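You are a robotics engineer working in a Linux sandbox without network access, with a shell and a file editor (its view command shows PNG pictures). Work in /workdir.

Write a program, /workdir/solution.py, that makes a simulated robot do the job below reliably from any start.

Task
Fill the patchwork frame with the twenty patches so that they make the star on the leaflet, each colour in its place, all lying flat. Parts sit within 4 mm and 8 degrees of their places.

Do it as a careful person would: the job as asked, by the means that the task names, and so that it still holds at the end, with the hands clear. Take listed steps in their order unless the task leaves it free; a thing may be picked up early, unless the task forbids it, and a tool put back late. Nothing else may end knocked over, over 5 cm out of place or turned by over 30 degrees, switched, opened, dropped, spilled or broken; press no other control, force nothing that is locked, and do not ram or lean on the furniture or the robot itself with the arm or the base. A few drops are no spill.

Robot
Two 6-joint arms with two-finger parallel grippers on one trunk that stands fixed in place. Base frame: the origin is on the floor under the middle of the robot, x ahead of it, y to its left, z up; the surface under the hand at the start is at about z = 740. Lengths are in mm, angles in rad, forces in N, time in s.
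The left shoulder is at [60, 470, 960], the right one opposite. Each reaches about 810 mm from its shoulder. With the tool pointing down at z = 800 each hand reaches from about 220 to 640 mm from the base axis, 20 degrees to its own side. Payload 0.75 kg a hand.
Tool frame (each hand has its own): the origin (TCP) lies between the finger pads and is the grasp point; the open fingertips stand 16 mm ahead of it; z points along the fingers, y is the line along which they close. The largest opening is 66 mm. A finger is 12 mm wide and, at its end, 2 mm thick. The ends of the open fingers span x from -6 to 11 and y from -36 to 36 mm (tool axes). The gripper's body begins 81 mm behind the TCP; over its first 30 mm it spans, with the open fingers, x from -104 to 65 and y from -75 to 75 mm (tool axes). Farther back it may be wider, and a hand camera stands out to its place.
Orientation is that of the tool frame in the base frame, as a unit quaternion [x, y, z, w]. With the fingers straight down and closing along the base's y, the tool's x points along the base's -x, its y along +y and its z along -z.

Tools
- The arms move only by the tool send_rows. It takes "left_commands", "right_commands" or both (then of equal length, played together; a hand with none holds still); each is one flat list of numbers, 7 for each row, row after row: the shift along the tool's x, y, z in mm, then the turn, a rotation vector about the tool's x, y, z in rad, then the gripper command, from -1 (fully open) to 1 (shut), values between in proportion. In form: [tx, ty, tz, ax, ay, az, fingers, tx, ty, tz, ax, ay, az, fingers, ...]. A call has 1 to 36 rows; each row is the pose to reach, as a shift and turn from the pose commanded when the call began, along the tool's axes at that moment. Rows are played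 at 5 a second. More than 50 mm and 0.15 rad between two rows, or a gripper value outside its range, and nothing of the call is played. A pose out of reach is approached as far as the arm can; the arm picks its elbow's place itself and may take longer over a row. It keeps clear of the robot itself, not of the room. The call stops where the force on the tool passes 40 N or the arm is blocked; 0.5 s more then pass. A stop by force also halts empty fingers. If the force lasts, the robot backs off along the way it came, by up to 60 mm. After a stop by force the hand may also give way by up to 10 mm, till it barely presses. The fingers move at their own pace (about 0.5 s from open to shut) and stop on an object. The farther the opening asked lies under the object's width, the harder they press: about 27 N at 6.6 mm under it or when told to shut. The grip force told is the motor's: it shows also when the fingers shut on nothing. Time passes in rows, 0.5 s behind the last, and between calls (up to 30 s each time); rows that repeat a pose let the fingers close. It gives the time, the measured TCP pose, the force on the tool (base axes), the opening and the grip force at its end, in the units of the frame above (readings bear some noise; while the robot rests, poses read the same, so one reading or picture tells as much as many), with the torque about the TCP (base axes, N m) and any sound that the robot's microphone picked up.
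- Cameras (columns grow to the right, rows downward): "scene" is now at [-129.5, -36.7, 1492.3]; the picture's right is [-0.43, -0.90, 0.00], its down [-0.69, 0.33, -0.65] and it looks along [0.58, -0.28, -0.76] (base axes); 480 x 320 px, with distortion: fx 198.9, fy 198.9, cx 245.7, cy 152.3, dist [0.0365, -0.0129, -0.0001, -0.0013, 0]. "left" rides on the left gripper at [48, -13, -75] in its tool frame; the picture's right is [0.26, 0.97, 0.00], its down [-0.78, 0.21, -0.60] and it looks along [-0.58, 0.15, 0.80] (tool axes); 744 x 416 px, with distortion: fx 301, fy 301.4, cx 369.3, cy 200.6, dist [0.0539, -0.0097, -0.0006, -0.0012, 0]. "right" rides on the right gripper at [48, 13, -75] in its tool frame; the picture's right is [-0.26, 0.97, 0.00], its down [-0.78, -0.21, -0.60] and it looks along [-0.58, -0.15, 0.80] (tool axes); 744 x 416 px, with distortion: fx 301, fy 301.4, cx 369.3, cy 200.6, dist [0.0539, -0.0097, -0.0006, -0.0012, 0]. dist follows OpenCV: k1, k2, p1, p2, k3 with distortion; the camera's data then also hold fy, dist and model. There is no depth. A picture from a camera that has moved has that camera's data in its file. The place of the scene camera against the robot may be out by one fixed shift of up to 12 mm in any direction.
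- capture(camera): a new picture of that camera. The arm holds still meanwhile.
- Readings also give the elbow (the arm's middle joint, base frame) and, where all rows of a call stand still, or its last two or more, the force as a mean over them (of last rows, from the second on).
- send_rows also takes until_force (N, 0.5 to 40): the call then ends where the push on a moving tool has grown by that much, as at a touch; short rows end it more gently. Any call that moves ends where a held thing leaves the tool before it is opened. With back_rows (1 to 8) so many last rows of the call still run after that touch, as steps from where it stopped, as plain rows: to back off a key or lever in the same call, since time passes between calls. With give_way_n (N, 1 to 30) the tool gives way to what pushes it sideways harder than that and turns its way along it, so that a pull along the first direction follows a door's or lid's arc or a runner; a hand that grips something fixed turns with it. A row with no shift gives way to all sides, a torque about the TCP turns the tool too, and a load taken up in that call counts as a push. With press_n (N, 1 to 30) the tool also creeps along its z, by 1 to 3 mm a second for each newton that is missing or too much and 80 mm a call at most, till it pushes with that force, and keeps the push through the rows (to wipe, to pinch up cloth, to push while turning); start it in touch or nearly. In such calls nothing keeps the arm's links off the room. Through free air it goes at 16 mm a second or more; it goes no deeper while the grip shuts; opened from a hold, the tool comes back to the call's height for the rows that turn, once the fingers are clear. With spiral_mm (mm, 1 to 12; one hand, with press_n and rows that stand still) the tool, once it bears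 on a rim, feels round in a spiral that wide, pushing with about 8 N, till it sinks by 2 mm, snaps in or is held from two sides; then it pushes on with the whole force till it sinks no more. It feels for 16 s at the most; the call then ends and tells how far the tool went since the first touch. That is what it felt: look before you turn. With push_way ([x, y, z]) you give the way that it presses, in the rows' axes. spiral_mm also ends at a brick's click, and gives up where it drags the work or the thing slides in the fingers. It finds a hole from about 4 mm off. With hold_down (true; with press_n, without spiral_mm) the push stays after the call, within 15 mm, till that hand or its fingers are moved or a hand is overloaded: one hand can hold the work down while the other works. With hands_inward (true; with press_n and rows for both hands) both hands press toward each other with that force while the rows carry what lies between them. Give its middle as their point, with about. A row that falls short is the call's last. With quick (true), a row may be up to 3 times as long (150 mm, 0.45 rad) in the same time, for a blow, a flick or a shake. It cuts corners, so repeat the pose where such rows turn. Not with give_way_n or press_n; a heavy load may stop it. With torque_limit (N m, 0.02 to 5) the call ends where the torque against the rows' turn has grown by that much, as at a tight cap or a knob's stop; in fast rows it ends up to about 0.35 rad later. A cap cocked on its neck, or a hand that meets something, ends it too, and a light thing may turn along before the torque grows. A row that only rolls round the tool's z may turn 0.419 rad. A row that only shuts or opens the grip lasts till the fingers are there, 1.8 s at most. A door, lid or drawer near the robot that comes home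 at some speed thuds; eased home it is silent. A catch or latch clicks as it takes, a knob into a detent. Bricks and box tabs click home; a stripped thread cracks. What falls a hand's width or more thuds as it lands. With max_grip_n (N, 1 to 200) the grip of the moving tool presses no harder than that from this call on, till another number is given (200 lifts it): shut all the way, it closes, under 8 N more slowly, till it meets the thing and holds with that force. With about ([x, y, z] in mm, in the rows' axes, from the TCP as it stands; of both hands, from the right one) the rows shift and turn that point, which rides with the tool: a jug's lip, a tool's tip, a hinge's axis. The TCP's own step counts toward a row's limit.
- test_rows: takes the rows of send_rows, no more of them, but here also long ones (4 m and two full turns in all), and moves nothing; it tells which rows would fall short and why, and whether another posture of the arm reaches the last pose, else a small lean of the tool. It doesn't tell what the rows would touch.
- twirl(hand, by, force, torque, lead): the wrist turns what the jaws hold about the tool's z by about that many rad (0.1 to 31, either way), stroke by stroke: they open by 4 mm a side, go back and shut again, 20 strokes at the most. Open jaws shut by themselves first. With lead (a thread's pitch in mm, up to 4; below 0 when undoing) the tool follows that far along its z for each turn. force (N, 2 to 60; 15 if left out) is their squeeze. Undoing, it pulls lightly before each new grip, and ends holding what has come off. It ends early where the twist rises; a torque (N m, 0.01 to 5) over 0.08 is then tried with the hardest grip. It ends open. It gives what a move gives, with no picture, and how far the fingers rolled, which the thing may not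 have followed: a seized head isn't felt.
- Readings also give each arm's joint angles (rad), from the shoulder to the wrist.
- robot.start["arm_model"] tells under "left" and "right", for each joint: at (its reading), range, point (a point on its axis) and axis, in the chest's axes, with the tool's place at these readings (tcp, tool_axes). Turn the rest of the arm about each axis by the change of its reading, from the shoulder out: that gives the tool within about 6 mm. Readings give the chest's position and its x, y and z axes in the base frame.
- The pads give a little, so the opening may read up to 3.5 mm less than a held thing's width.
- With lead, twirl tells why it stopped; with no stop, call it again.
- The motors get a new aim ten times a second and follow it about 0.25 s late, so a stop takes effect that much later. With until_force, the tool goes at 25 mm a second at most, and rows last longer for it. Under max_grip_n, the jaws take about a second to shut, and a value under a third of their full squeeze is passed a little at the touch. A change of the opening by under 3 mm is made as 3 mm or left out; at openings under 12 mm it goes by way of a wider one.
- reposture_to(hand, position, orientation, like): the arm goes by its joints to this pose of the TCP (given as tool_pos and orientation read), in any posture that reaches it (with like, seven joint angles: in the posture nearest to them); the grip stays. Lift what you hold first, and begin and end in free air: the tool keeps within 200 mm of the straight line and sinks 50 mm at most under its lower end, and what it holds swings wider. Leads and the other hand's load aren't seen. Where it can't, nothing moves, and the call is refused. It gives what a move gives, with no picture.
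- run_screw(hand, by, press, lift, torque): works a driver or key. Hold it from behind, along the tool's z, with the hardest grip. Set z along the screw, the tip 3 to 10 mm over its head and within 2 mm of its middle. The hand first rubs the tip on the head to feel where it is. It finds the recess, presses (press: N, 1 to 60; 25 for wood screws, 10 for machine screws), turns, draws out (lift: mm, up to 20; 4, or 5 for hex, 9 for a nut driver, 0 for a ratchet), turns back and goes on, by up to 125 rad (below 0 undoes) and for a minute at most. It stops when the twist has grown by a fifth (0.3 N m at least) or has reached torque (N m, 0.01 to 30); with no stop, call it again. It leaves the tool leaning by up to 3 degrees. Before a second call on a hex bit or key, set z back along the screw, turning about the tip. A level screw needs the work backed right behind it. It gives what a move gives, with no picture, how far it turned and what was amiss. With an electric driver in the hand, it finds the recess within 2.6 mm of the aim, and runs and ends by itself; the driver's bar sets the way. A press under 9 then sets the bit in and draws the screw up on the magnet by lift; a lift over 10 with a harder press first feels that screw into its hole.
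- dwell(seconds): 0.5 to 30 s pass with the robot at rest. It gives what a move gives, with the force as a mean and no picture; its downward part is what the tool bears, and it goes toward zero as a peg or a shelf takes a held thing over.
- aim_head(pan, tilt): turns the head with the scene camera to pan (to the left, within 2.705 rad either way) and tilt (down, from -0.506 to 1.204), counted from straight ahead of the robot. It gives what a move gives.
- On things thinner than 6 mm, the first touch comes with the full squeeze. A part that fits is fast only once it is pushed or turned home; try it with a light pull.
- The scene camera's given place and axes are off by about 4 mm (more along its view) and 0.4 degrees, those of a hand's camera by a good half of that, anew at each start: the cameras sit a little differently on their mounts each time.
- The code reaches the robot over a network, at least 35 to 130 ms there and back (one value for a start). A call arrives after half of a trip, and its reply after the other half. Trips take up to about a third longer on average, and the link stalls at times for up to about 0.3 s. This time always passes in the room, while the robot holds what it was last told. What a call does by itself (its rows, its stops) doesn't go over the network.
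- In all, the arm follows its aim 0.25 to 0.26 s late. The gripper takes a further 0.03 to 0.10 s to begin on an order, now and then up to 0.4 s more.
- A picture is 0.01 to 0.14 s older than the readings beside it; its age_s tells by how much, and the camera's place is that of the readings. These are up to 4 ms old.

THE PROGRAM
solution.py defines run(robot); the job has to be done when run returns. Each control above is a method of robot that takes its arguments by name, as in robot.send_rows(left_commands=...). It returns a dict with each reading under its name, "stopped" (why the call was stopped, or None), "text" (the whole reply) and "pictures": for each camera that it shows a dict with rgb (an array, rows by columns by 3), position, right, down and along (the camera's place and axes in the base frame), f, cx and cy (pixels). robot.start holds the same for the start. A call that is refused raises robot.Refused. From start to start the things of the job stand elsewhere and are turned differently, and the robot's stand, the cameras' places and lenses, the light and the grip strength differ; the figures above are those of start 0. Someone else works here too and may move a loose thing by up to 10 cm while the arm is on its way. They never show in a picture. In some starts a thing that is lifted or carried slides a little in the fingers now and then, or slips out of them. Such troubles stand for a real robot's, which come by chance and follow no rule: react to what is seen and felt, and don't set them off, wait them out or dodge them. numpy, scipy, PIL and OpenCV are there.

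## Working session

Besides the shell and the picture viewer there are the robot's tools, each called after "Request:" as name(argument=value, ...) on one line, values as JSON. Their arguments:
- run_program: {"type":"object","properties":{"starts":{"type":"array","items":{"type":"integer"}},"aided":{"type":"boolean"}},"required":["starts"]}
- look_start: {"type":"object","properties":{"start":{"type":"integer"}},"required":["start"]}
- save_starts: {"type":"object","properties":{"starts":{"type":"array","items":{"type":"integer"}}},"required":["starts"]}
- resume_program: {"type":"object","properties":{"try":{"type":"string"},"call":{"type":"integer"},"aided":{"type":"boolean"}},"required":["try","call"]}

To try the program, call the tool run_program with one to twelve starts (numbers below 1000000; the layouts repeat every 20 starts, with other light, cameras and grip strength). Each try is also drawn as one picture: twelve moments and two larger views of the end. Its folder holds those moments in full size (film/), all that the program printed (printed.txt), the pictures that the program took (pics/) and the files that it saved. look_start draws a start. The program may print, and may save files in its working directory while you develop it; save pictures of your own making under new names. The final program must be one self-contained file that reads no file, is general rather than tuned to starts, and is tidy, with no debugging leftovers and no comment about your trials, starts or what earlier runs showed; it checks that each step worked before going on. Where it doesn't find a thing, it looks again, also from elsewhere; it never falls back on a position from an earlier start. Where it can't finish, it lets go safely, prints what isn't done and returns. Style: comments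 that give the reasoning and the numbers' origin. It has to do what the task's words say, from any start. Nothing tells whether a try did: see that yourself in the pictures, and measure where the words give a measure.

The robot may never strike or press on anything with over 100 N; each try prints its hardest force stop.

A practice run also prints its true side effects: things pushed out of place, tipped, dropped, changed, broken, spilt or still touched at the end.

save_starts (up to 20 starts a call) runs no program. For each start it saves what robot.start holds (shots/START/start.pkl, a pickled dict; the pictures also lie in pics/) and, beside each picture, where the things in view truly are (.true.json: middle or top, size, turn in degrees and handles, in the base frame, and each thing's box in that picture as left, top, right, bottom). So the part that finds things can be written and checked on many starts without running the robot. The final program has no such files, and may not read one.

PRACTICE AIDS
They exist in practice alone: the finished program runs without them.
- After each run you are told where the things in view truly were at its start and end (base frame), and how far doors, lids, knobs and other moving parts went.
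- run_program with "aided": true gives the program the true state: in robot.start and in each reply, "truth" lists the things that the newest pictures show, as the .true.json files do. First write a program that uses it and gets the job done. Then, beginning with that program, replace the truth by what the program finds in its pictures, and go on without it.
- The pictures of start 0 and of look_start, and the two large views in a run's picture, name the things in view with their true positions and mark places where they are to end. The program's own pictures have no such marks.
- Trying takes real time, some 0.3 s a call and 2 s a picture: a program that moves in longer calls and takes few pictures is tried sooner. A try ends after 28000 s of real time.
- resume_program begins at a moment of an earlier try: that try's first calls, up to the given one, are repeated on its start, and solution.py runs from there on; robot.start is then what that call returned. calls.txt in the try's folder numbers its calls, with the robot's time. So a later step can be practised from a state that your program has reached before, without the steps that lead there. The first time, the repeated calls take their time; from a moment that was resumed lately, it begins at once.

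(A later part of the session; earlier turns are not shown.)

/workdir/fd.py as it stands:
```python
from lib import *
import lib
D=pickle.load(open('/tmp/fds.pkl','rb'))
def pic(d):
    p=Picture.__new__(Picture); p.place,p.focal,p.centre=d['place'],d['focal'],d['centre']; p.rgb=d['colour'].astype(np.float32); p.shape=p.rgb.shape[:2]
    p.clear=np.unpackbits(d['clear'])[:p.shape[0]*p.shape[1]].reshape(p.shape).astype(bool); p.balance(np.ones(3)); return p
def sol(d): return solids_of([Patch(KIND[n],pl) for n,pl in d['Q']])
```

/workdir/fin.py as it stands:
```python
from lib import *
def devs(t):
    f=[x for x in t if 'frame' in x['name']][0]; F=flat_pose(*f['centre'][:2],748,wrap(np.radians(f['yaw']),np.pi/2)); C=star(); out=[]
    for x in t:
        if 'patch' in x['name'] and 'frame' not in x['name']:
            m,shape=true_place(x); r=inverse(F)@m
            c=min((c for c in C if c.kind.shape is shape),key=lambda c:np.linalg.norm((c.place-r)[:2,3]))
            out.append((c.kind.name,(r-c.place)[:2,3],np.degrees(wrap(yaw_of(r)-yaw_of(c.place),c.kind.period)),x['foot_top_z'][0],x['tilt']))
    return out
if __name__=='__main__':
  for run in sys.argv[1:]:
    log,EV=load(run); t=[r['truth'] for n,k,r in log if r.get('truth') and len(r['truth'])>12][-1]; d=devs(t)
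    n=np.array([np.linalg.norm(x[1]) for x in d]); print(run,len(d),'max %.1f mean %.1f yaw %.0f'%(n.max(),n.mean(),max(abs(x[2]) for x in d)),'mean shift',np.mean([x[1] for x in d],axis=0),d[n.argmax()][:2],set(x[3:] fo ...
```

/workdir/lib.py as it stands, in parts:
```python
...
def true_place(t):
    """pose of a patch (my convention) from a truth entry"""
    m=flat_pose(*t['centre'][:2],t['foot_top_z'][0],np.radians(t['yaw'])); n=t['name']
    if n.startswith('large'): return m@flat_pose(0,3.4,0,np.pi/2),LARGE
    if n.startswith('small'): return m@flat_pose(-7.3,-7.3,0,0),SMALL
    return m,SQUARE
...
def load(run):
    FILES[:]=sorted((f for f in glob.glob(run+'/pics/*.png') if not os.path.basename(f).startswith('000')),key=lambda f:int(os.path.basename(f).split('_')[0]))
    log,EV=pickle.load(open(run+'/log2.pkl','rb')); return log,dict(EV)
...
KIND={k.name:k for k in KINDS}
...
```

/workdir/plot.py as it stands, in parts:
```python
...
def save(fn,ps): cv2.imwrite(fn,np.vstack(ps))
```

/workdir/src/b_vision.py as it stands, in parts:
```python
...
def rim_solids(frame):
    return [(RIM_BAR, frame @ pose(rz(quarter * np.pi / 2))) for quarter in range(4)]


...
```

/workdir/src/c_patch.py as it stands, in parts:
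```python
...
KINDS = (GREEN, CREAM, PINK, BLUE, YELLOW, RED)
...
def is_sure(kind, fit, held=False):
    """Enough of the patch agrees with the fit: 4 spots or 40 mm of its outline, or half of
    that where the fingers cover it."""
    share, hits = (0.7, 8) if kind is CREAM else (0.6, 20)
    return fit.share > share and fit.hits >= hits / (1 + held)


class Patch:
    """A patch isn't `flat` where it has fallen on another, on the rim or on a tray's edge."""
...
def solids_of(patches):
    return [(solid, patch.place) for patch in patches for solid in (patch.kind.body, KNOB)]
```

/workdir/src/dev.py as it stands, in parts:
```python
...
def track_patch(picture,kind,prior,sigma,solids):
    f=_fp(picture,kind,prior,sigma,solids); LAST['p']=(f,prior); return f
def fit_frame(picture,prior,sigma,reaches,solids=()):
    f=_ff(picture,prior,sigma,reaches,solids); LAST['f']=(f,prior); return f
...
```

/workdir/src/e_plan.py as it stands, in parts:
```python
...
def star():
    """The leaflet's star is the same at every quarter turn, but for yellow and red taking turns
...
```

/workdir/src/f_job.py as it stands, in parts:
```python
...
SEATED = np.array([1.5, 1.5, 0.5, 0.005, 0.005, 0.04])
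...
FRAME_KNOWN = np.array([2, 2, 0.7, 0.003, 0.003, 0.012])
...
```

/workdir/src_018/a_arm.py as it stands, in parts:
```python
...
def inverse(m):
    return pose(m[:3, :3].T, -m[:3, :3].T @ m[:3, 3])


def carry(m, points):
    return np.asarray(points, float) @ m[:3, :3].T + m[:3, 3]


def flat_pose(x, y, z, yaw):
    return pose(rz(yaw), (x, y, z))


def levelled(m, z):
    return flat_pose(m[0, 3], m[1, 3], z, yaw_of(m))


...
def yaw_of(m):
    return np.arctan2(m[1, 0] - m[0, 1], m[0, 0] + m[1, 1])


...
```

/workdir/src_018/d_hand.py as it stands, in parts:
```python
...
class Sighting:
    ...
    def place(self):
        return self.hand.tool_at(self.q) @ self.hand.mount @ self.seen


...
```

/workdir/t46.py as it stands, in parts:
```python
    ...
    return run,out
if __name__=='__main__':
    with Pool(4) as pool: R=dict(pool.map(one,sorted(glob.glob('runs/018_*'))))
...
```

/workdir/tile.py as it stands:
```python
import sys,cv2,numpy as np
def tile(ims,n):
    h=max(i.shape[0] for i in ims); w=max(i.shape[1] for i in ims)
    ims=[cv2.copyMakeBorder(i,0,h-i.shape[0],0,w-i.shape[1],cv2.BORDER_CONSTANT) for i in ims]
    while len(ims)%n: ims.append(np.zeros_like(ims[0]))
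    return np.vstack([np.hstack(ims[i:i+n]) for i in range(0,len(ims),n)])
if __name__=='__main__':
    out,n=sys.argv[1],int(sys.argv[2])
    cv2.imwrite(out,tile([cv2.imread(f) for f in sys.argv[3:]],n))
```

View /workdir/v/a.png

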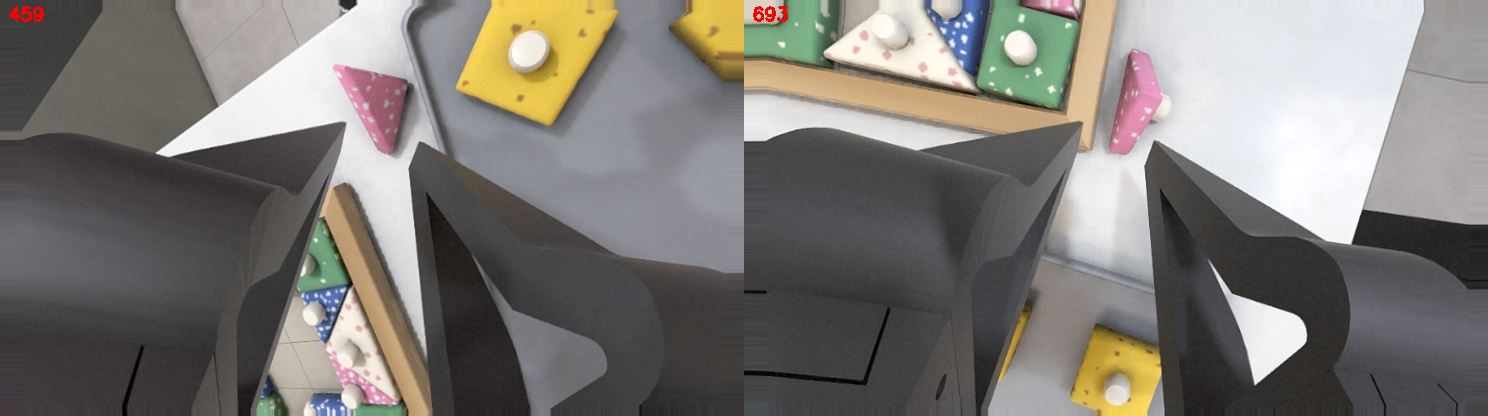

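```bash
cd /workdir; cat > t52.py <<'E'
import re,glob,sys,numpy as np
np.set_printoptions(precision=1,suppress=True)
tot=0;n=0
for f in sorted(sum((glob.glob('runs/%s_*/dev.txt'%a) for a in sys.argv[1:]),[])):
    out=[];n+=1
    for l in open(f):
        m=re.search(r'refit (\w+) held (\w+) (\S+) d\[(.*)\]',l)
        if m:
            d=np.array(m[4].split(),float); tot+=1
            if m[2]=='False' or np.linalg.norm(d[:3])>3.2 or abs(d[5])>5 or abs(d[2])>1.8: out.append('%s%s%s'%(l.split()[0],'' if m[2]=='True' else 'F',d[[0,1,2,5]]))
        if 'left the tool' in l and 'STOPPED' in l: out.append('DROP')
    if out: print(f[5:-8],*out)
print(n,tot)
E
python3 t52.py 014 015 017 018; grep -h "picked width" runs/01[78]_*/dev.txt | wc -l
```

```text
014_start2 595[-2.   2.5 -0.   0.2]
014_start3 414F[ 2.2 -1.8  0.1 -0.3]
014_start5 108[ 0.1 -0.3  0.1  8. ]
015_start12 404F[-2.8 -1.3 -0.3 -2.9] 507F[-0.3  0.2 -0.1 -0.4]
015_start16 499[-0.1 -0.2 -0.2 -5.9]
015_start8 160[-0.  -0.2 -2.  -2.9]
015_start9 224[ 0.   0.3 -0.1 -6.6]
017_start14 184[-0.2 -0.1  0.2  8.8] 455[-0.2  0.3  0.2 -8.9] 610[ 0.1  0.2 -0.4 -7.4]
017_start17 522[ 0.   0.1 -0.5 -7. ]
017_start5 194[-0.   0.1  0.4  5.6] 300[ 0.1 -0.2 -0.1  9.1]
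017_start6 233[-0.1 -0.1 -0.2  5.9]
018_start46 353[0.  6.8 0.3 2. ]
018_start47 168[ 0.2 -0.1  0.2 -5.1] 483[-0.2 -0.2 -0.2 -9.1] 508F[-0.8 -0.2 -0.2  0. ]
018_start48 317[ 0.7  0.6 -0.2  9.5]
018_start49 146[ 0.1  0.1 -0.6  8.6] 245[-0.1 -0.6  0.2 -6.8]
018_start57 158[ 0.1  0.1 -0.1  6.4] 279[-0.1 -0.2  0.3  7.6] DROP
40 1854
637
```

```bash
cd /workdir; for r in runs/019_start{103,107,109,110,111}; do echo "## $r"; grep -E "INJECT|note|hunt|inspect|!! (confirm|put_down|take|insert|watch|next|carry)" $r/dev.txt | awk -v r=$r '(r~/103/ && $1>=740) || (r~/107/ && $1>=534) || r~/109|11/' | grep -v "hunt True \[\]" | head -20 | sed 's/ patch//g; s/triangle//g' | cut -c1-150; done; awk '$1>=619 && $1<=690' runs/019_start104/dev.txt | grep -v nudge | cut -c1-140; python3 fin.py runs/019_start{102,103,104,106,108,109,110,111}
```

```text
## runs/019_start103
 741  1615    note green flat [438.   14.9 747.5  14.2] tilt 0
 741  1615 inspect False 1.4/0 1.1/0 0.8/1 0.9/0 2.0/0 10.0/0 1.0/0 83.9/89 2.9/0 1.9/0 0.3/0 2.5/0 1.6/0 2.2/2 58.1/0 0.5/0 0.2/1 0.8/0 1.1/3 1.9/0
 777  1689 inspect False 1.8/0 1.6/0 1.0/0 1.3/1 2.2/0 1.6/0 2.1/0 83.5/90 2.7/0 2.0/0 0.4/0 2.1/0 0.8/0 2.6/1 58.1/0 1.3/0 0.4/0 0.5/0 0.6/0 2.2/1
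 799  1731 INJECT blue [461.2  19.2 765. ] in frame [-28.7  50.9  17.4]
 805  1740    note blue flat [460.3  19.5 747.6  14. ] tilt 0
 824  1775 inspect False 1.3/0 0.8/0 1.0/0 0.9/0 1.6/0 1.2/0 0.3/0 1.4/0 2.2/0 2.0/0 1.0/0 3.2/0 1.5/0 1.7/1 57.9/0 0.7/0 0.5/1 1.2/0 1.3/0 2.1/0
 844  1813 INJECT yellow [440.2  11.1 794.7] in frame [-49.7  49.4  47.3]
 853  1837    note yellow flat [446.1  53.6 740.   40.9] tilt 0
 855  1843    note yellow ASKEW [439.8  22.6 765.   40.9] tilt 17
 855  1843 !! confirm Setback('a yellow has shifted')
 868  1874 INJECT yellow [399.3  15.9 792.4] in frame [-88.2  64.1  45.2]
 874  1885    note yellow flat [385.5   7.5 740.   24.6] tilt 0
 877  1896    note yellow ASKEW [385.6   6.2 748.8  24. ] tilt 32
 877  1896 !! confirm Setback('a yellow has shifted')
 887  1918 INJECT yellow [385.7   1.2 804.4] in frame [-104.8   53.1   57.2]
 909  1963    note yellow flat [377.    4.5 740.    4.3] tilt 0
 912  1973    note yellow flat [380.7   7.8 740.1  27.1] tilt 0
 912  1973 !! confirm Setback('a yellow has shifted')
 917  1983    note yellow ASKEW [384.8   8.5 748.5  22.1] tilt 30
 917  1983 !! confirm Setback('a yellow has shifted')
## runs/019_start107
 534  1160    note pink flat [ 313.9  100.5  744.3 -175.1] tilt 0
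 534  1160 !! confirm Setback('a pink has shifted')
 566  1217 INJECT pink [ 501.9 -238.2  792.2] in frame [-5.2 -3.  44.2]
 572  1228    note pink flat [ 481.9 -217.4  748.   -97.6] tilt 0
 580  1242 INJECT pink [ 458.1 -210.6  789.6] in frame [-45.9  29.   41.7]
 586  1254    note pink flat [ 458.4 -214.1  748.  -172.9] tilt 0
 713  1489    note pink ASKEW [ 436.4 -131.9  759.7  -20.5] tilt 42
 749  1602 hunt False []
 749  1602 !! confirm Setback('a pink is not where it was')
 862  1844    note pink ASKEW [ 432.1 -127.5  760.3  -74. ] tilt 31
 897  1951 hunt False []
 897  1951 !! confirm Setback('a pink is not where it was')
1009  2187    note pink ASKEW [ 432.1 -127.1  760.4  -75.6] tilt 29
1045  2302 hunt False []
1045  2302 !! confirm Setback('a pink is not where it was')
1157  2537 hunt False []
1157  2537 !! next_move Impossible('a pink is nowhere to be seen')
## runs/019_start109
  86   213 INJECT green [ 421.1 -182.3  782.8] in frame [  -5.4 -145.6   35.2]
  92   223    note green flat [ 426.7 -187.7  744.    45. ] tilt 0
  92   223 hunt True [('square', [429.0, -190.0, 759.0], [744.0, 774.0], 10)]
 130   293 !! watch_held Setback('the has slid in the fingers')
 231   466    note cream flat [ 433.8 -324.4  744.6  119. ] tilt 0
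 231   466 !! confirm Setback('a cream has shifted')
 464   908 INJECT red [386.6 -37.4 783. ] in frame [-27.5   0.5  35.8]
 482   954    note red flat [387.8 -42.6 747.2  64.7] tilt 0
 482   954 hunt True [('square', [390.0, -45.0, 766.0], [747.0, 785.0], 21)]
 484   959    note red ASKEW [381.2 -44.8 755.3  73.9] tilt 22
 484   959 !! confirm Setback('a red has shifted')
 511  1013 INJECT red [344.6 -40.1 776.6] in frame [-69.6   1.2  29.5]
 521  1039    note red flat [330.2 -51.1 740.   66.8] tilt 0
 521  1039 hunt True [('square', [338.0, -39.0, 774.0], [755.0, 794.0], 31)]
 524  1048    note red ASKEW [337.8 -39.1 764.7  -2.8] tilt 31
 524  1048 !! confirm Setback('a red has shifted')
 646  1292 inspect False 0.9/0 0.7/0 0.5/1 1.3/0 2.3/1 1.5/0 1.9/0 2.3/0 2.2/1 2.7/0 1.3/0 1.4/0 1.7/0 1.5/0 0.7/0 0.6/1 1.1/0 1.1/0 1.7/0 0.5/1
 662  1318 inspect True 0.9/0 0.9/0 0.8/1 1.2/1 2.4/0 1.1/0 1.4/0 2.1/0 2.1/1 0.8/0 0.8/0 1.1/0 1.6/0 0.8/1 0.4/0 0.6/1 1.1/0 0.5/0 1.8/1 0.7/0
## runs/019_start110
 160   377 INJECT green [ 360.4 -153.7  793.7] in frame [ 3.7 58.7 46.3]
 166   392    note green flat [ 357.1 -147.2  747.3   63. ] tilt 0
 166   392 hunt True [('square', [362.0, -141.0, 763.0], [748.0, 779.0], 12)]
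 168   398    note green ASKEW [ 356.8 -145.6  752.8   62.7] tilt 11
 168   398 !! confirm Setback('a green has shifted')
 263   571    note cream flat [518.6  55.9 744.   22.6] tilt 0
 263   571 !! confirm Setback('a cream is not where it was')
 395   809 INJECT pink [343.9 -59.3 792.5] in frame [-14.3 152.6  44.4]
 406   834    note pink flat [348.5 -52.  744.  -79. ] tilt 0
 409   845    note pink ASKEW [349.2 -55.6 750.9 -83.5] tilt 28
 409   845 !! confirm Setback('a pink has shifted')
 545  1097 INJECT red [ 374.6 -234.7  764.7] in frame [ 19.  -22.4  16.9]
 551  1110    note red flat [ 375.5 -235.4  747.9   -0.1] tilt 0
 567  1143 inspect False 1.2/0 0.5/0 1.2/1 1.3/1 0.1/0 0.9/0 1.1/0 1.4/0 1.3/1 0.4/1 1.0/0 0.8/0 2.5/1 1.5/1 56.7/0 1.1/0 1.0/0 1.7/1 1.3/0 1.4/0
 601  1206 inspect True 1.2/0 0.7/0 1.3/1 1.2/1 0.2/0 0.9/0 1.3/0 1.4/0 1.3/0 0.5/0 1.0/0 0.8/0 1.9/1 1.5/1 0.2/0 1.1/0 1.1/0 1.8/1 1.2/0 1.2/0
## runs/019_start111
  85   201 INJECT green [ 530.3 -297.7  787.7] in frame [  45.3 -152.8   39.4]
  91   210    note green flat [ 537.6 -302.9  744.    33.6] tilt 0
  91   210 hunt True [('square', [532.0, -308.0, 759.0], [744.0, 774.0], 10)]
  93   215    note green ASKEW [ 534.2 -304.5  748.6   36. ] tilt 9
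  93   215 !! confirm Setback('a green has shifted')
 224   473 INJECT cream [ 502.6 -200.4  762.1] in frame [ -4.4 -65.   13.5]
 230   485    note cream flat [ 505.1 -200.4  748.5 -103.4] tilt 0
 238   506 INJECT cream [481.4  56.9 774.4] in frame [-87.3 179.4  26.2]
 254   549    note cream flat [509.   45.9 744.  -14.9] tilt 0
 348   712 inspect False 1.4/0 0.9/0 229.1/71 119.4/180 229.0/11 1.0/0 0.6/0 225.6/105 85.2/90 246.4/23 1.4/0 1.4/1 177.5/109 1.9/0 224.1/11 0.7/0 1.9
 578  1149 inspect False 1.3/0 0.3/1 1.6/0 1.0/0 229.7/11 1.2/0 1.0/0 1.5/0 0.7/0 1.7/1 0.9/0 1.3/0 1.4/1 1.9/0 225.2/11 0.6/0 1.3/0 1.8/1 1.7/0 1.7/0
 622  1233 INJECT yellow [ 494.5 -161.6  762.4] in frame [-21.4 -27.8  14.3]
 628  1242    note yellow flat [ 501.6 -149.   748.    84.1] tilt 0
 666  1301 inspect True 1.5/0 0.7/0 1.2/0 0.8/1 0.6/0 1.0/0 0.7/1 1.5/1 0.5/0 2.4/1 0.9/0 0.7/0 0.9/0 1.9/1 1.6/1 0.7/0 1.2/0 1.5/0 1.5/0 1.2/1
 619  1296    note red flat [ 408.8 -270.1  740.    33.7] tilt 0
 619  1296 hunt True [('square patch', [403.0, -262.0, 764.0], [749.0, 778.0], 8)]
 619  1296 == MOVE right red [ 408.8 -270.1  740.    33.7] -> cell 9 [ 472.7 -124.1  747.1   92.2] grip -30 lean -0 cost 0.1
 621  1299    refit red  True 0.62/33 d[ 2.3  4.  -0.1  0.   0.  -0.6]
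 633  1321    picked width 11.9 [ 9.   0.  40.4]
 635  1323    refit red held False 0.33/34 d[ 0.9 -0.4  0.   0.  -0.   0.7]
 635  1323 !! watch_held Setback('the patch has slid in the fingers')
 635  1323 RECOVER width 11.5
 639  1328    refit red held False 0.38/36 d[ 0.7 -0.5  0.1  0.1  0.   0.6]
 644  1336    refit red  True 0.97/80 d[ 0.1  0.6 -0.7  0.   0.1  1.2]
 644  1336 == MOVE right red [ 349.9 -239.6  739.3   16.4] -> cell 9 [ 472.7 -124.1  747.1   92.2] grip 172 lean -8 cost 0.2
 647  1345    refit red  True 0.96/84 d[ 0.3 -0.1 -0.9 -0.1 -0.   0. ]
 651  1352    picked width 11.2 [ 5.4  0.  29.6]
 653  1354    refit red held True 0.94/46 d[-1.4  0.3 -0.1 -0.1  0.  -0.1]
 657  1368    frame 0.77/58 d[ 0.6  1.  -0.   0.  -0.1 -0.1]
 657  1368    refit red held True 0.89/42 d[ 0.5 -0.2  0.2  0.1  0.2  1.2]
 666  1382    frame 0.80/67 d[ 0.2 -0.1  0.   0.  -0.   0. ]
 666  1382    refit red  False 0.60/47 d[ 0.1 -0.2  0.1 -0.1 -0.  -0.3]
 666  1382    refit red  False 0.60/47 d[-0.1  0.   0.1  0.  -0.1 -0.2]
 666  1382    refit red  False 0.60/47 d[-0.1  0.   0.1  0.  -0.1 -0.2]
 666  1382    refit red  True 0.68/48 d[ 1.6 -4.7 -7.8 -0.5 -4.7  0.2]
 666  1382    note red ASKEW [ 473.9 -121.1  749.8    0.7] tilt 2
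 666  1382 !! confirm Setback('a red patch has shifted')
 666  1382 RECOVER width 23.0
 669  1388 == MOVE right red [ 473.9 -121.1  749.8    0.7] -> spot [ 330. -120.  740.    0.] grip 75 lean -0 cost 3.1
 672  1396    refit red  True 0.90/68 d[ 0.3 -1.2 -3.3 -0.4 -1.2  0.5]
 676  1404    picked width 11.2 [ 3.2  0.  30.5]
 679  1409    refit red held True 0.98/48 d[ 0.5  0.6  0.  -0.2  0.1  1.4]
 684  1416    refit red  True 0.98/79 d[-0.1 -0.6 -0.8 -0.1  0.  -0.3]
 684  1416 == MOVE right red [ 329.2 -120.9  739.2   -0.3] -> cell 9 [ 473.5 -123.1  747.2   92.1] grip -0 lean -0 cost 0.0
 686  1420    refit red  True 0.99/82 d[ 0.1 -0.2 -0.8  0.1  0.1  0.1]
 689  1426    picked width 11.2 [ 3.3  0.  29.2]
runs/019_start102 15 max 2.4 mean 1.3 yaw 1 mean shift [0.06 0.02] ('red', array([-2.36,  0.61])) {(748.0, 0)}
runs/019_start103 15 max 2.4 mean 1.3 yaw 1 mean shift [ 0.01 -0.28] ('pink', array([2.14, 1.02])) {(748.0, 0)}
runs/019_start104 15 max 2.5 mean 1.3 yaw 1 mean shift [-0.1  -0.64] ('pink', array([-1.17, -2.24])) {(748.0, 0)}
runs/019_start106 15 max 3.6 mean 1.6 yaw 2 mean shift [0.26 0.8 ] ('pink', array([2.02, 2.98])) {(748.0, 0)}
runs/019_start108 15 max 2.7 mean 1.7 yaw 1 mean shift [0.22 0.89] ('pink', array([-0.12,  2.75])) {(748.0, 0)}
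runs/019_start109 15 max 2.5 mean 1.3 yaw 1 mean shift [-0.05  0.59] ('yellow', array([1.02, 2.25])) {(748.0, 0)}
runs/019_start110 15 max 2.2 mean 1.2 yaw 1 mean shift [ 0.28 -0.08] ('blue', array([-0.98, -2.02])) {(748.0, 0)}
runs/019_start111 15 max 2.4 mean 1.3 yaw 1 mean shift [-0.  -0.2] ('yellow', array([ 0.83, -2.3 ])) {(748.0, 0)}
```

```bash
cd /workdir; export OMP_NUM_THREADS=1 OPENBLAS_NUM_THREADS=1; cat > t53.py <<'E'
# final estimate (frame coords) against the truth, frame yaw taken from the estimate
from lib import *
C=star(); A=[]
for run in sys.argv[1:]:
    log,EV=load(run)
    if 'inspect True' not in open(run+'/dev.txt').read(): continue
    i=max(EV); s=EV[i]; t=[r['truth'] for n,k,r in log if r.get('truth') and len(r['truth'])>12][-1]
    f=[x for x in t if 'frame' in x['name']][0]; F=s['frame']
    T=[true_place(x)[0] for x in t if 'frame' not in x['name']]
    # frame yaw from the estimate; truth's own rounding of the middle stays
    Ft=flat_pose(*f['centre'][:2],748,yaw_of(F)); rows=[]
    for m in T:
        r=(inverse(Ft)@m)[:2,3]; c=min(C,key=lambda c:np.linalg.norm(c.place[:2,3]-r))
        e=min(((inverse(F)@pl)[:2,3] for n,pl in s['patches']),key=lambda e:np.linalg.norm(e-r)); rows.append(np.r_[r-c.place[:2,3],e-c.place[:2,3]])
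    rows=np.array(rows); d=rows[:,:2]-rows[:,2:]; n=np.linalg.norm(rows[:,:2],axis=1); A.append(np.r_[d.mean(0),d.std(0),n.max()])
    print(run[5:],'true max %.1f'%n.max(),rows[n.argmax()],'mean diff',d.mean(0),'sd',d.std(0),'yaw %.1f'%np.degrees(yaw_of(F)),f['yaw'])
A=np.array(A); print('rms mean diff',np.sqrt((A[:,:2]**2).mean(0)),'sd',A[:,2:4].mean(0),'max',np.sort(A[:,4]))
E
python3 t53.py runs/019_* runs/018_*; grep inspect runs/019_start106/dev.txt
```

```text
019_start102 true max 2.4 [-2.28  0.7  -2.    0.27] mean diff [0.2  0.69] sd [0.36 0.35] yaw -0.8 -91.0
019_start103 true max 2.4 [2.24 0.96 1.17 1.41] mean diff [ 0.17 -0.49] sd [0.59 0.5 ] yaw 14.1 -76.0
019_start104 true max 2.5 [-1.32 -2.17 -0.84 -2.26] mean diff [-0.37 -0.02] sd [0.36 0.37] yaw 2.2 -88.0
019_start106 true max 3.6 [1.6  3.21 1.18 2.2 ] mean diff [0.1 0.5] sd [0.39 0.46] yaw -0.4 -90.0
019_start108 true max 2.7 [ 0.05  2.7  -0.72  1.42] mean diff [0.11 0.54] sd [0.6  0.67] yaw -0.8 88.0
019_start109 true max 2.5 [0.98 2.29 0.38 2.35] mean diff [0.3  0.12] sd [0.33 0.34] yaw 4.9 -85.0
019_start110 true max 2.8 [-0.52 -2.8  -1.18 -1.44] mean diff [0.37 0.41] sd [0.79 1.1 ] yaw -0.9 -90.0
019_start111 true max 2.5 [ 0.88 -2.35 -0.12 -2.19] mean diff [0.55 0.07] sd [0.35 0.46] yaw -14.1 76.0
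018_start25 true max 2.5 [-0.97 -2.25  0.49 -2.26] mean diff [-0.8   0.37] sd [0.85 0.47] yaw -0.2 -89.0
018_start34 true max 2.5 [-1.67 -1.84 -2.15 -1.64] mean diff [0.27 0.39] sd [0.31 0.42] yaw 6.0 -84.0
018_start40 true max 2.5 [-1.28 -2.18 -1.12 -1.94] mean diff [ 0.02 -0.16] sd [0.31 0.43] yaw 2.1 -88.0
018_start41 true max 2.7 [ 1.96 -1.79  0.97 -1.62] mean diff [ 0.78 -0.18] sd [0.56 0.66] yaw 1.9 92.0
018_start42 true max 2.2 [1.99 1.01 2.6  1.03] mean diff [-0.45  0.67] sd [0.27 0.47] yaw -0.9 -90.0
018_start43 true max 2.0 [-0.28 -1.95  0.68 -0.77] mean diff [-0.09 -0.92] sd [0.72 0.58] yaw 14.2 -76.0
018_start44 true max 3.2 [-2.6   1.83 -1.89  1.5 ] mean diff [-0.29 -0.06] sd [0.33 0.43] yaw 2.2 -87.0
018_start46 true max 2.9 [1.97 2.19 0.76 1.78] mean diff [0.33 0.29] sd [0.47 0.37] yaw -0.2 -90.0
018_start47 true max 3.1 [-3.09 -0.49 -2.18  0.31] mean diff [-0.09 -0.26] sd [1.04 0.72] yaw 6.0 97.0
018_start48 true max 3.1 [-1.92 -2.41 -0.54 -1.61] mean diff [-0.65 -0.52] sd [0.73 0.57] yaw -1.0 88.0
018_start49 true max 2.2 [-1.36  1.74 -1.58  2.23] mean diff [0.35 0.05] sd [0.38 0.45] yaw 4.5 -86.0
018_start57 true max 2.9 [2.56 1.39 2.16 0.16] mean diff [0.32 0.48] sd [0.42 0.44] yaw -4.0 -94.0
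rms mean diff [0.4  0.43] sd [0.51 0.51] max [1.97 2.21 2.23 2.39 2.43 2.45 2.49 2.49 2.51 2.53 2.53 2.65 2.7  2.85 2.91 2.94 3.08 3.13 3.18 3.59]
 416   863 inspect False 2.2/0 0.6/0 83.6/91 83.4/89 185.0/10 1.7/0 2.4/0 2.4/1 84.2/89 232.6/5 1.4/0 0.7/0 1.2/1 2.3/1 203.5/10 1.6/0 0.6/1 1.4/0 0.7/1 220.5/5
 524  1069 inspect False 1.6/0 1.3/1 83.6/90 2.0/2 185.2/10 1.2/0 1.4/0 2.0/0 2.9/0 231.3/5 1.4/1 0.6/0 1.2/1 2.0/2 204.4/10 0.4/1 0.9/0 1.5/1 0.7/1 219.5/5
 552  1113 inspect False 1.6/0 1.5/1 83.9/91 2.1/2 184.8/10 1.2/0 1.0/0 1.9/1 2.9/0 231.7/5 1.6/1 0.7/0 1.2/1 1.9/1 204.1/10 0.4/1 0.9/0 1.3/0 0.8/1 220.0/5
 797  1634 inspect True 1.4/0 1.1/0 1.9/0 2.0/0 1.9/1 1.2/0 0.9/0 1.8/0 2.7/0 0.8/0 0.7/1 0.5/0 1.3/1 2.0/0 0.5/0 0.3/1 0.9/0 1.5/0 1.0/1 1.0/0
```

```bash
cd /workdir; export OMP_NUM_THREADS=1 OPENBLAS_NUM_THREADS=1; cat > t54.py <<'E'
from fd import *
from multiprocessing import Pool
def one(run):
    log,EV=load(run); rows=[]
    for n,d in enumerate(D):
        if d['run']!=run or len(d['Q'])<12: continue
        p=pic(d); t=log[d['i']][2]['truth']; ft=[x for x in t if 'frame' in x['name']][0]
        f=lib.fit_frame(p,d['F'],FRAME_KNOWN,(8,5,3),sol(d))
        if f.share<.4 or f.hits<25: continue
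        T=[true_place(x) for x in t if 'frame' not in x['name']]; g=f.place[:2,3]-ft['centre'][:2]
        Q=[Patch(KIND[k],pl) for k,pl in d['Q']]; Ft=flat_pose(*ft['centre'][:2],748,yaw_of(d['F']))
        for q in Q:
            m=[a for a,sh in T if sh is q.kind.shape and np.linalg.norm(a[:2,3]+g-q.place[:2,3])<8 and a[2,3]<749.5]
            if not m or np.linalg.norm((q.place-p.place)[:3,3])>290 or (d['held'] and q is Q[-1]): continue
            fit=track_patch(p,q.kind,levelled(q.place,f.place[2,3]),2*SEATED,[e for e in solids_of(Q)+rim_solids(f.place) if e[1] is not q.place])
            if not is_sure(q.kind,fit): continue
            r=(inverse(f.place)@fit.place)[:3,3]; rt=(inverse(Ft)@m[0])[:2,3]; eye=carry(inverse(f.place),p.place[:3,3])
            rows.append((int(run[-2:]),n,KINDS.index(q.kind),*(r[:2]-rt),r[2],*((r-eye)[:2]/(eye[2]-10)),np.linalg.norm(r-eye),fit.share,fit.hits,f.hits,np.trace(f.covariance[:2,:2])**.5,np.trace(fit.covariance[:2,:2])**.5,*rt,d['held'],yaw_of(fit.place)-yaw_of(f.place)))
    return rows
if __name__=='__main__':
    with Pool(2) as pool: R=sum(pool.map(one,sorted({d['run'] for d in D})),[])
    np.save('perr.npy',np.array(R,float)); print(len(R))
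E
time python3 t54.py; cat > t55.py <<'E'
from lib import *
R=np.load('perr.npy'); R=R[R[:,12]<.6]
e=R[:,3:5].copy(); s=R[:,6:8]
for r in set(R[:,0]): k=R[:,0]==r; e[k]-=np.median(e[k],axis=0)
u=s/np.linalg.norm(s,axis=1)[:,None]; al=(e*u).sum(1); ac=e[:,0]*u[:,1]-e[:,1]*u[:,0]; sl=np.linalg.norm(s,axis=1)
for i,k in enumerate(KINDS):
    m=R[:,2]==i; loc=np.c_[e[m,0]*np.cos(R[m,17])+e[m,1]*np.sin(R[m,17]),-e[m,0]*np.sin(R[m,17])+e[m,1]*np.cos(R[m,17])]
    print(k.name,m.sum(),'own axes mean',loc.mean(0),'z %.2f'%np.median(R[m,5]),*['| %.2f+-%.2f %.2f (%d)'%(al[m&b].mean(),al[m&b].std(),ac[m&b].std(),(m&b).sum()) for b in (sl<.3,(sl>=.3)&(sl<.6),(sl>=.6)&(sl<.9),sl>=.9)])
for name,c,edges in (('dist',8,(0,130,160,190,220,250,300)),('share',9,(0,.7,.8,.9,1.1)),('hits',10,(0,25,40,60,200)),('fhits',11,(0,50,100,150,200,900)),('fsd',12,(0,.2,.3,.4,.6)),('psd',13,(0,.2,.3,.4,.6,9))):
    print(name,*['%g:%.2f(%d)'%(a,np.sqrt((e[m]**2).mean()),m.sum()) for a,b in zip(edges,edges[1:]) if (m:=(R[:,c]>=a)&(R[:,c]<b)).any()])
E
python3 t55.py
```

```text
2252
green 413 own axes mean [ 0.21 -0.09] z 0.05 | -0.19+-0.63 0.73 (67) | 0.19+-0.65 0.71 (99) | 0.24+-0.64 0.79 (113) | 0.41+-0.85 0.79 (134)
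cream 627 own axes mean [-0.4  -0.09] z 0.22 | -0.07+-0.52 0.54 (70) | -0.30+-0.56 0.56 (234) | -0.35+-0.69 0.61 (207) | -0.18+-0.80 0.75 (116)
pink 405 own axes mean [-0.13 -0.04] z 0.24 | -0.10+-0.55 0.60 (52) | -0.14+-0.43 0.58 (123) | -0.07+-0.54 0.56 (146) | -0.16+-0.65 0.60 (84)
blue 411 own axes mean [0.39 0.11] z 0.25 | -0.15+-0.59 0.65 (67) | -0.05+-0.53 0.67 (126) | -0.22+-0.63 0.55 (146) | -0.10+-0.79 0.78 (72)
yellow 61 own axes mean [ 0.12 -0.11] z 0.02 | 0.01+-0.63 0.35 (21) | 0.32+-0.58 0.55 (23) | 0.60+-0.78 0.54 (14) | 1.67+-0.46 0.94 (3)
red 183 own axes mean [ 0.05 -0.19] z -0.09 | 0.02+-0.43 0.37 (63) | 0.19+-0.81 0.38 (70) | 0.28+-0.79 0.57 (33) | 1.09+-0.85 0.96 (17)
dist 0:0.70(56) 130:0.63(807) 160:0.63(776) 190:0.74(326) 220:0.89(104) 250:1.05(31)
share 0:0.58(11) 0.7:0.75(67) 0.8:0.68(507) 0.9:0.66(1515)
hits 0:0.71(376) 25:0.70(515) 40:0.65(763) 60:0.63(446)
fhits 0:0.58(190) 50:0.63(1042) 100:0.73(565) 150:0.78(201) 200:0.66(102)
fsd 0:0.66(617) 0.2:0.74(604) 0.3:0.67(420) 0.4:0.58(459)
psd 0:0.73(27) 0.2:0.60(235) 0.3:0.56(281) 0.4:0.63(543) 0.6:0.73(1014)
real	2m6.483s
user	3m42.983s
sys	0m1.265s
```

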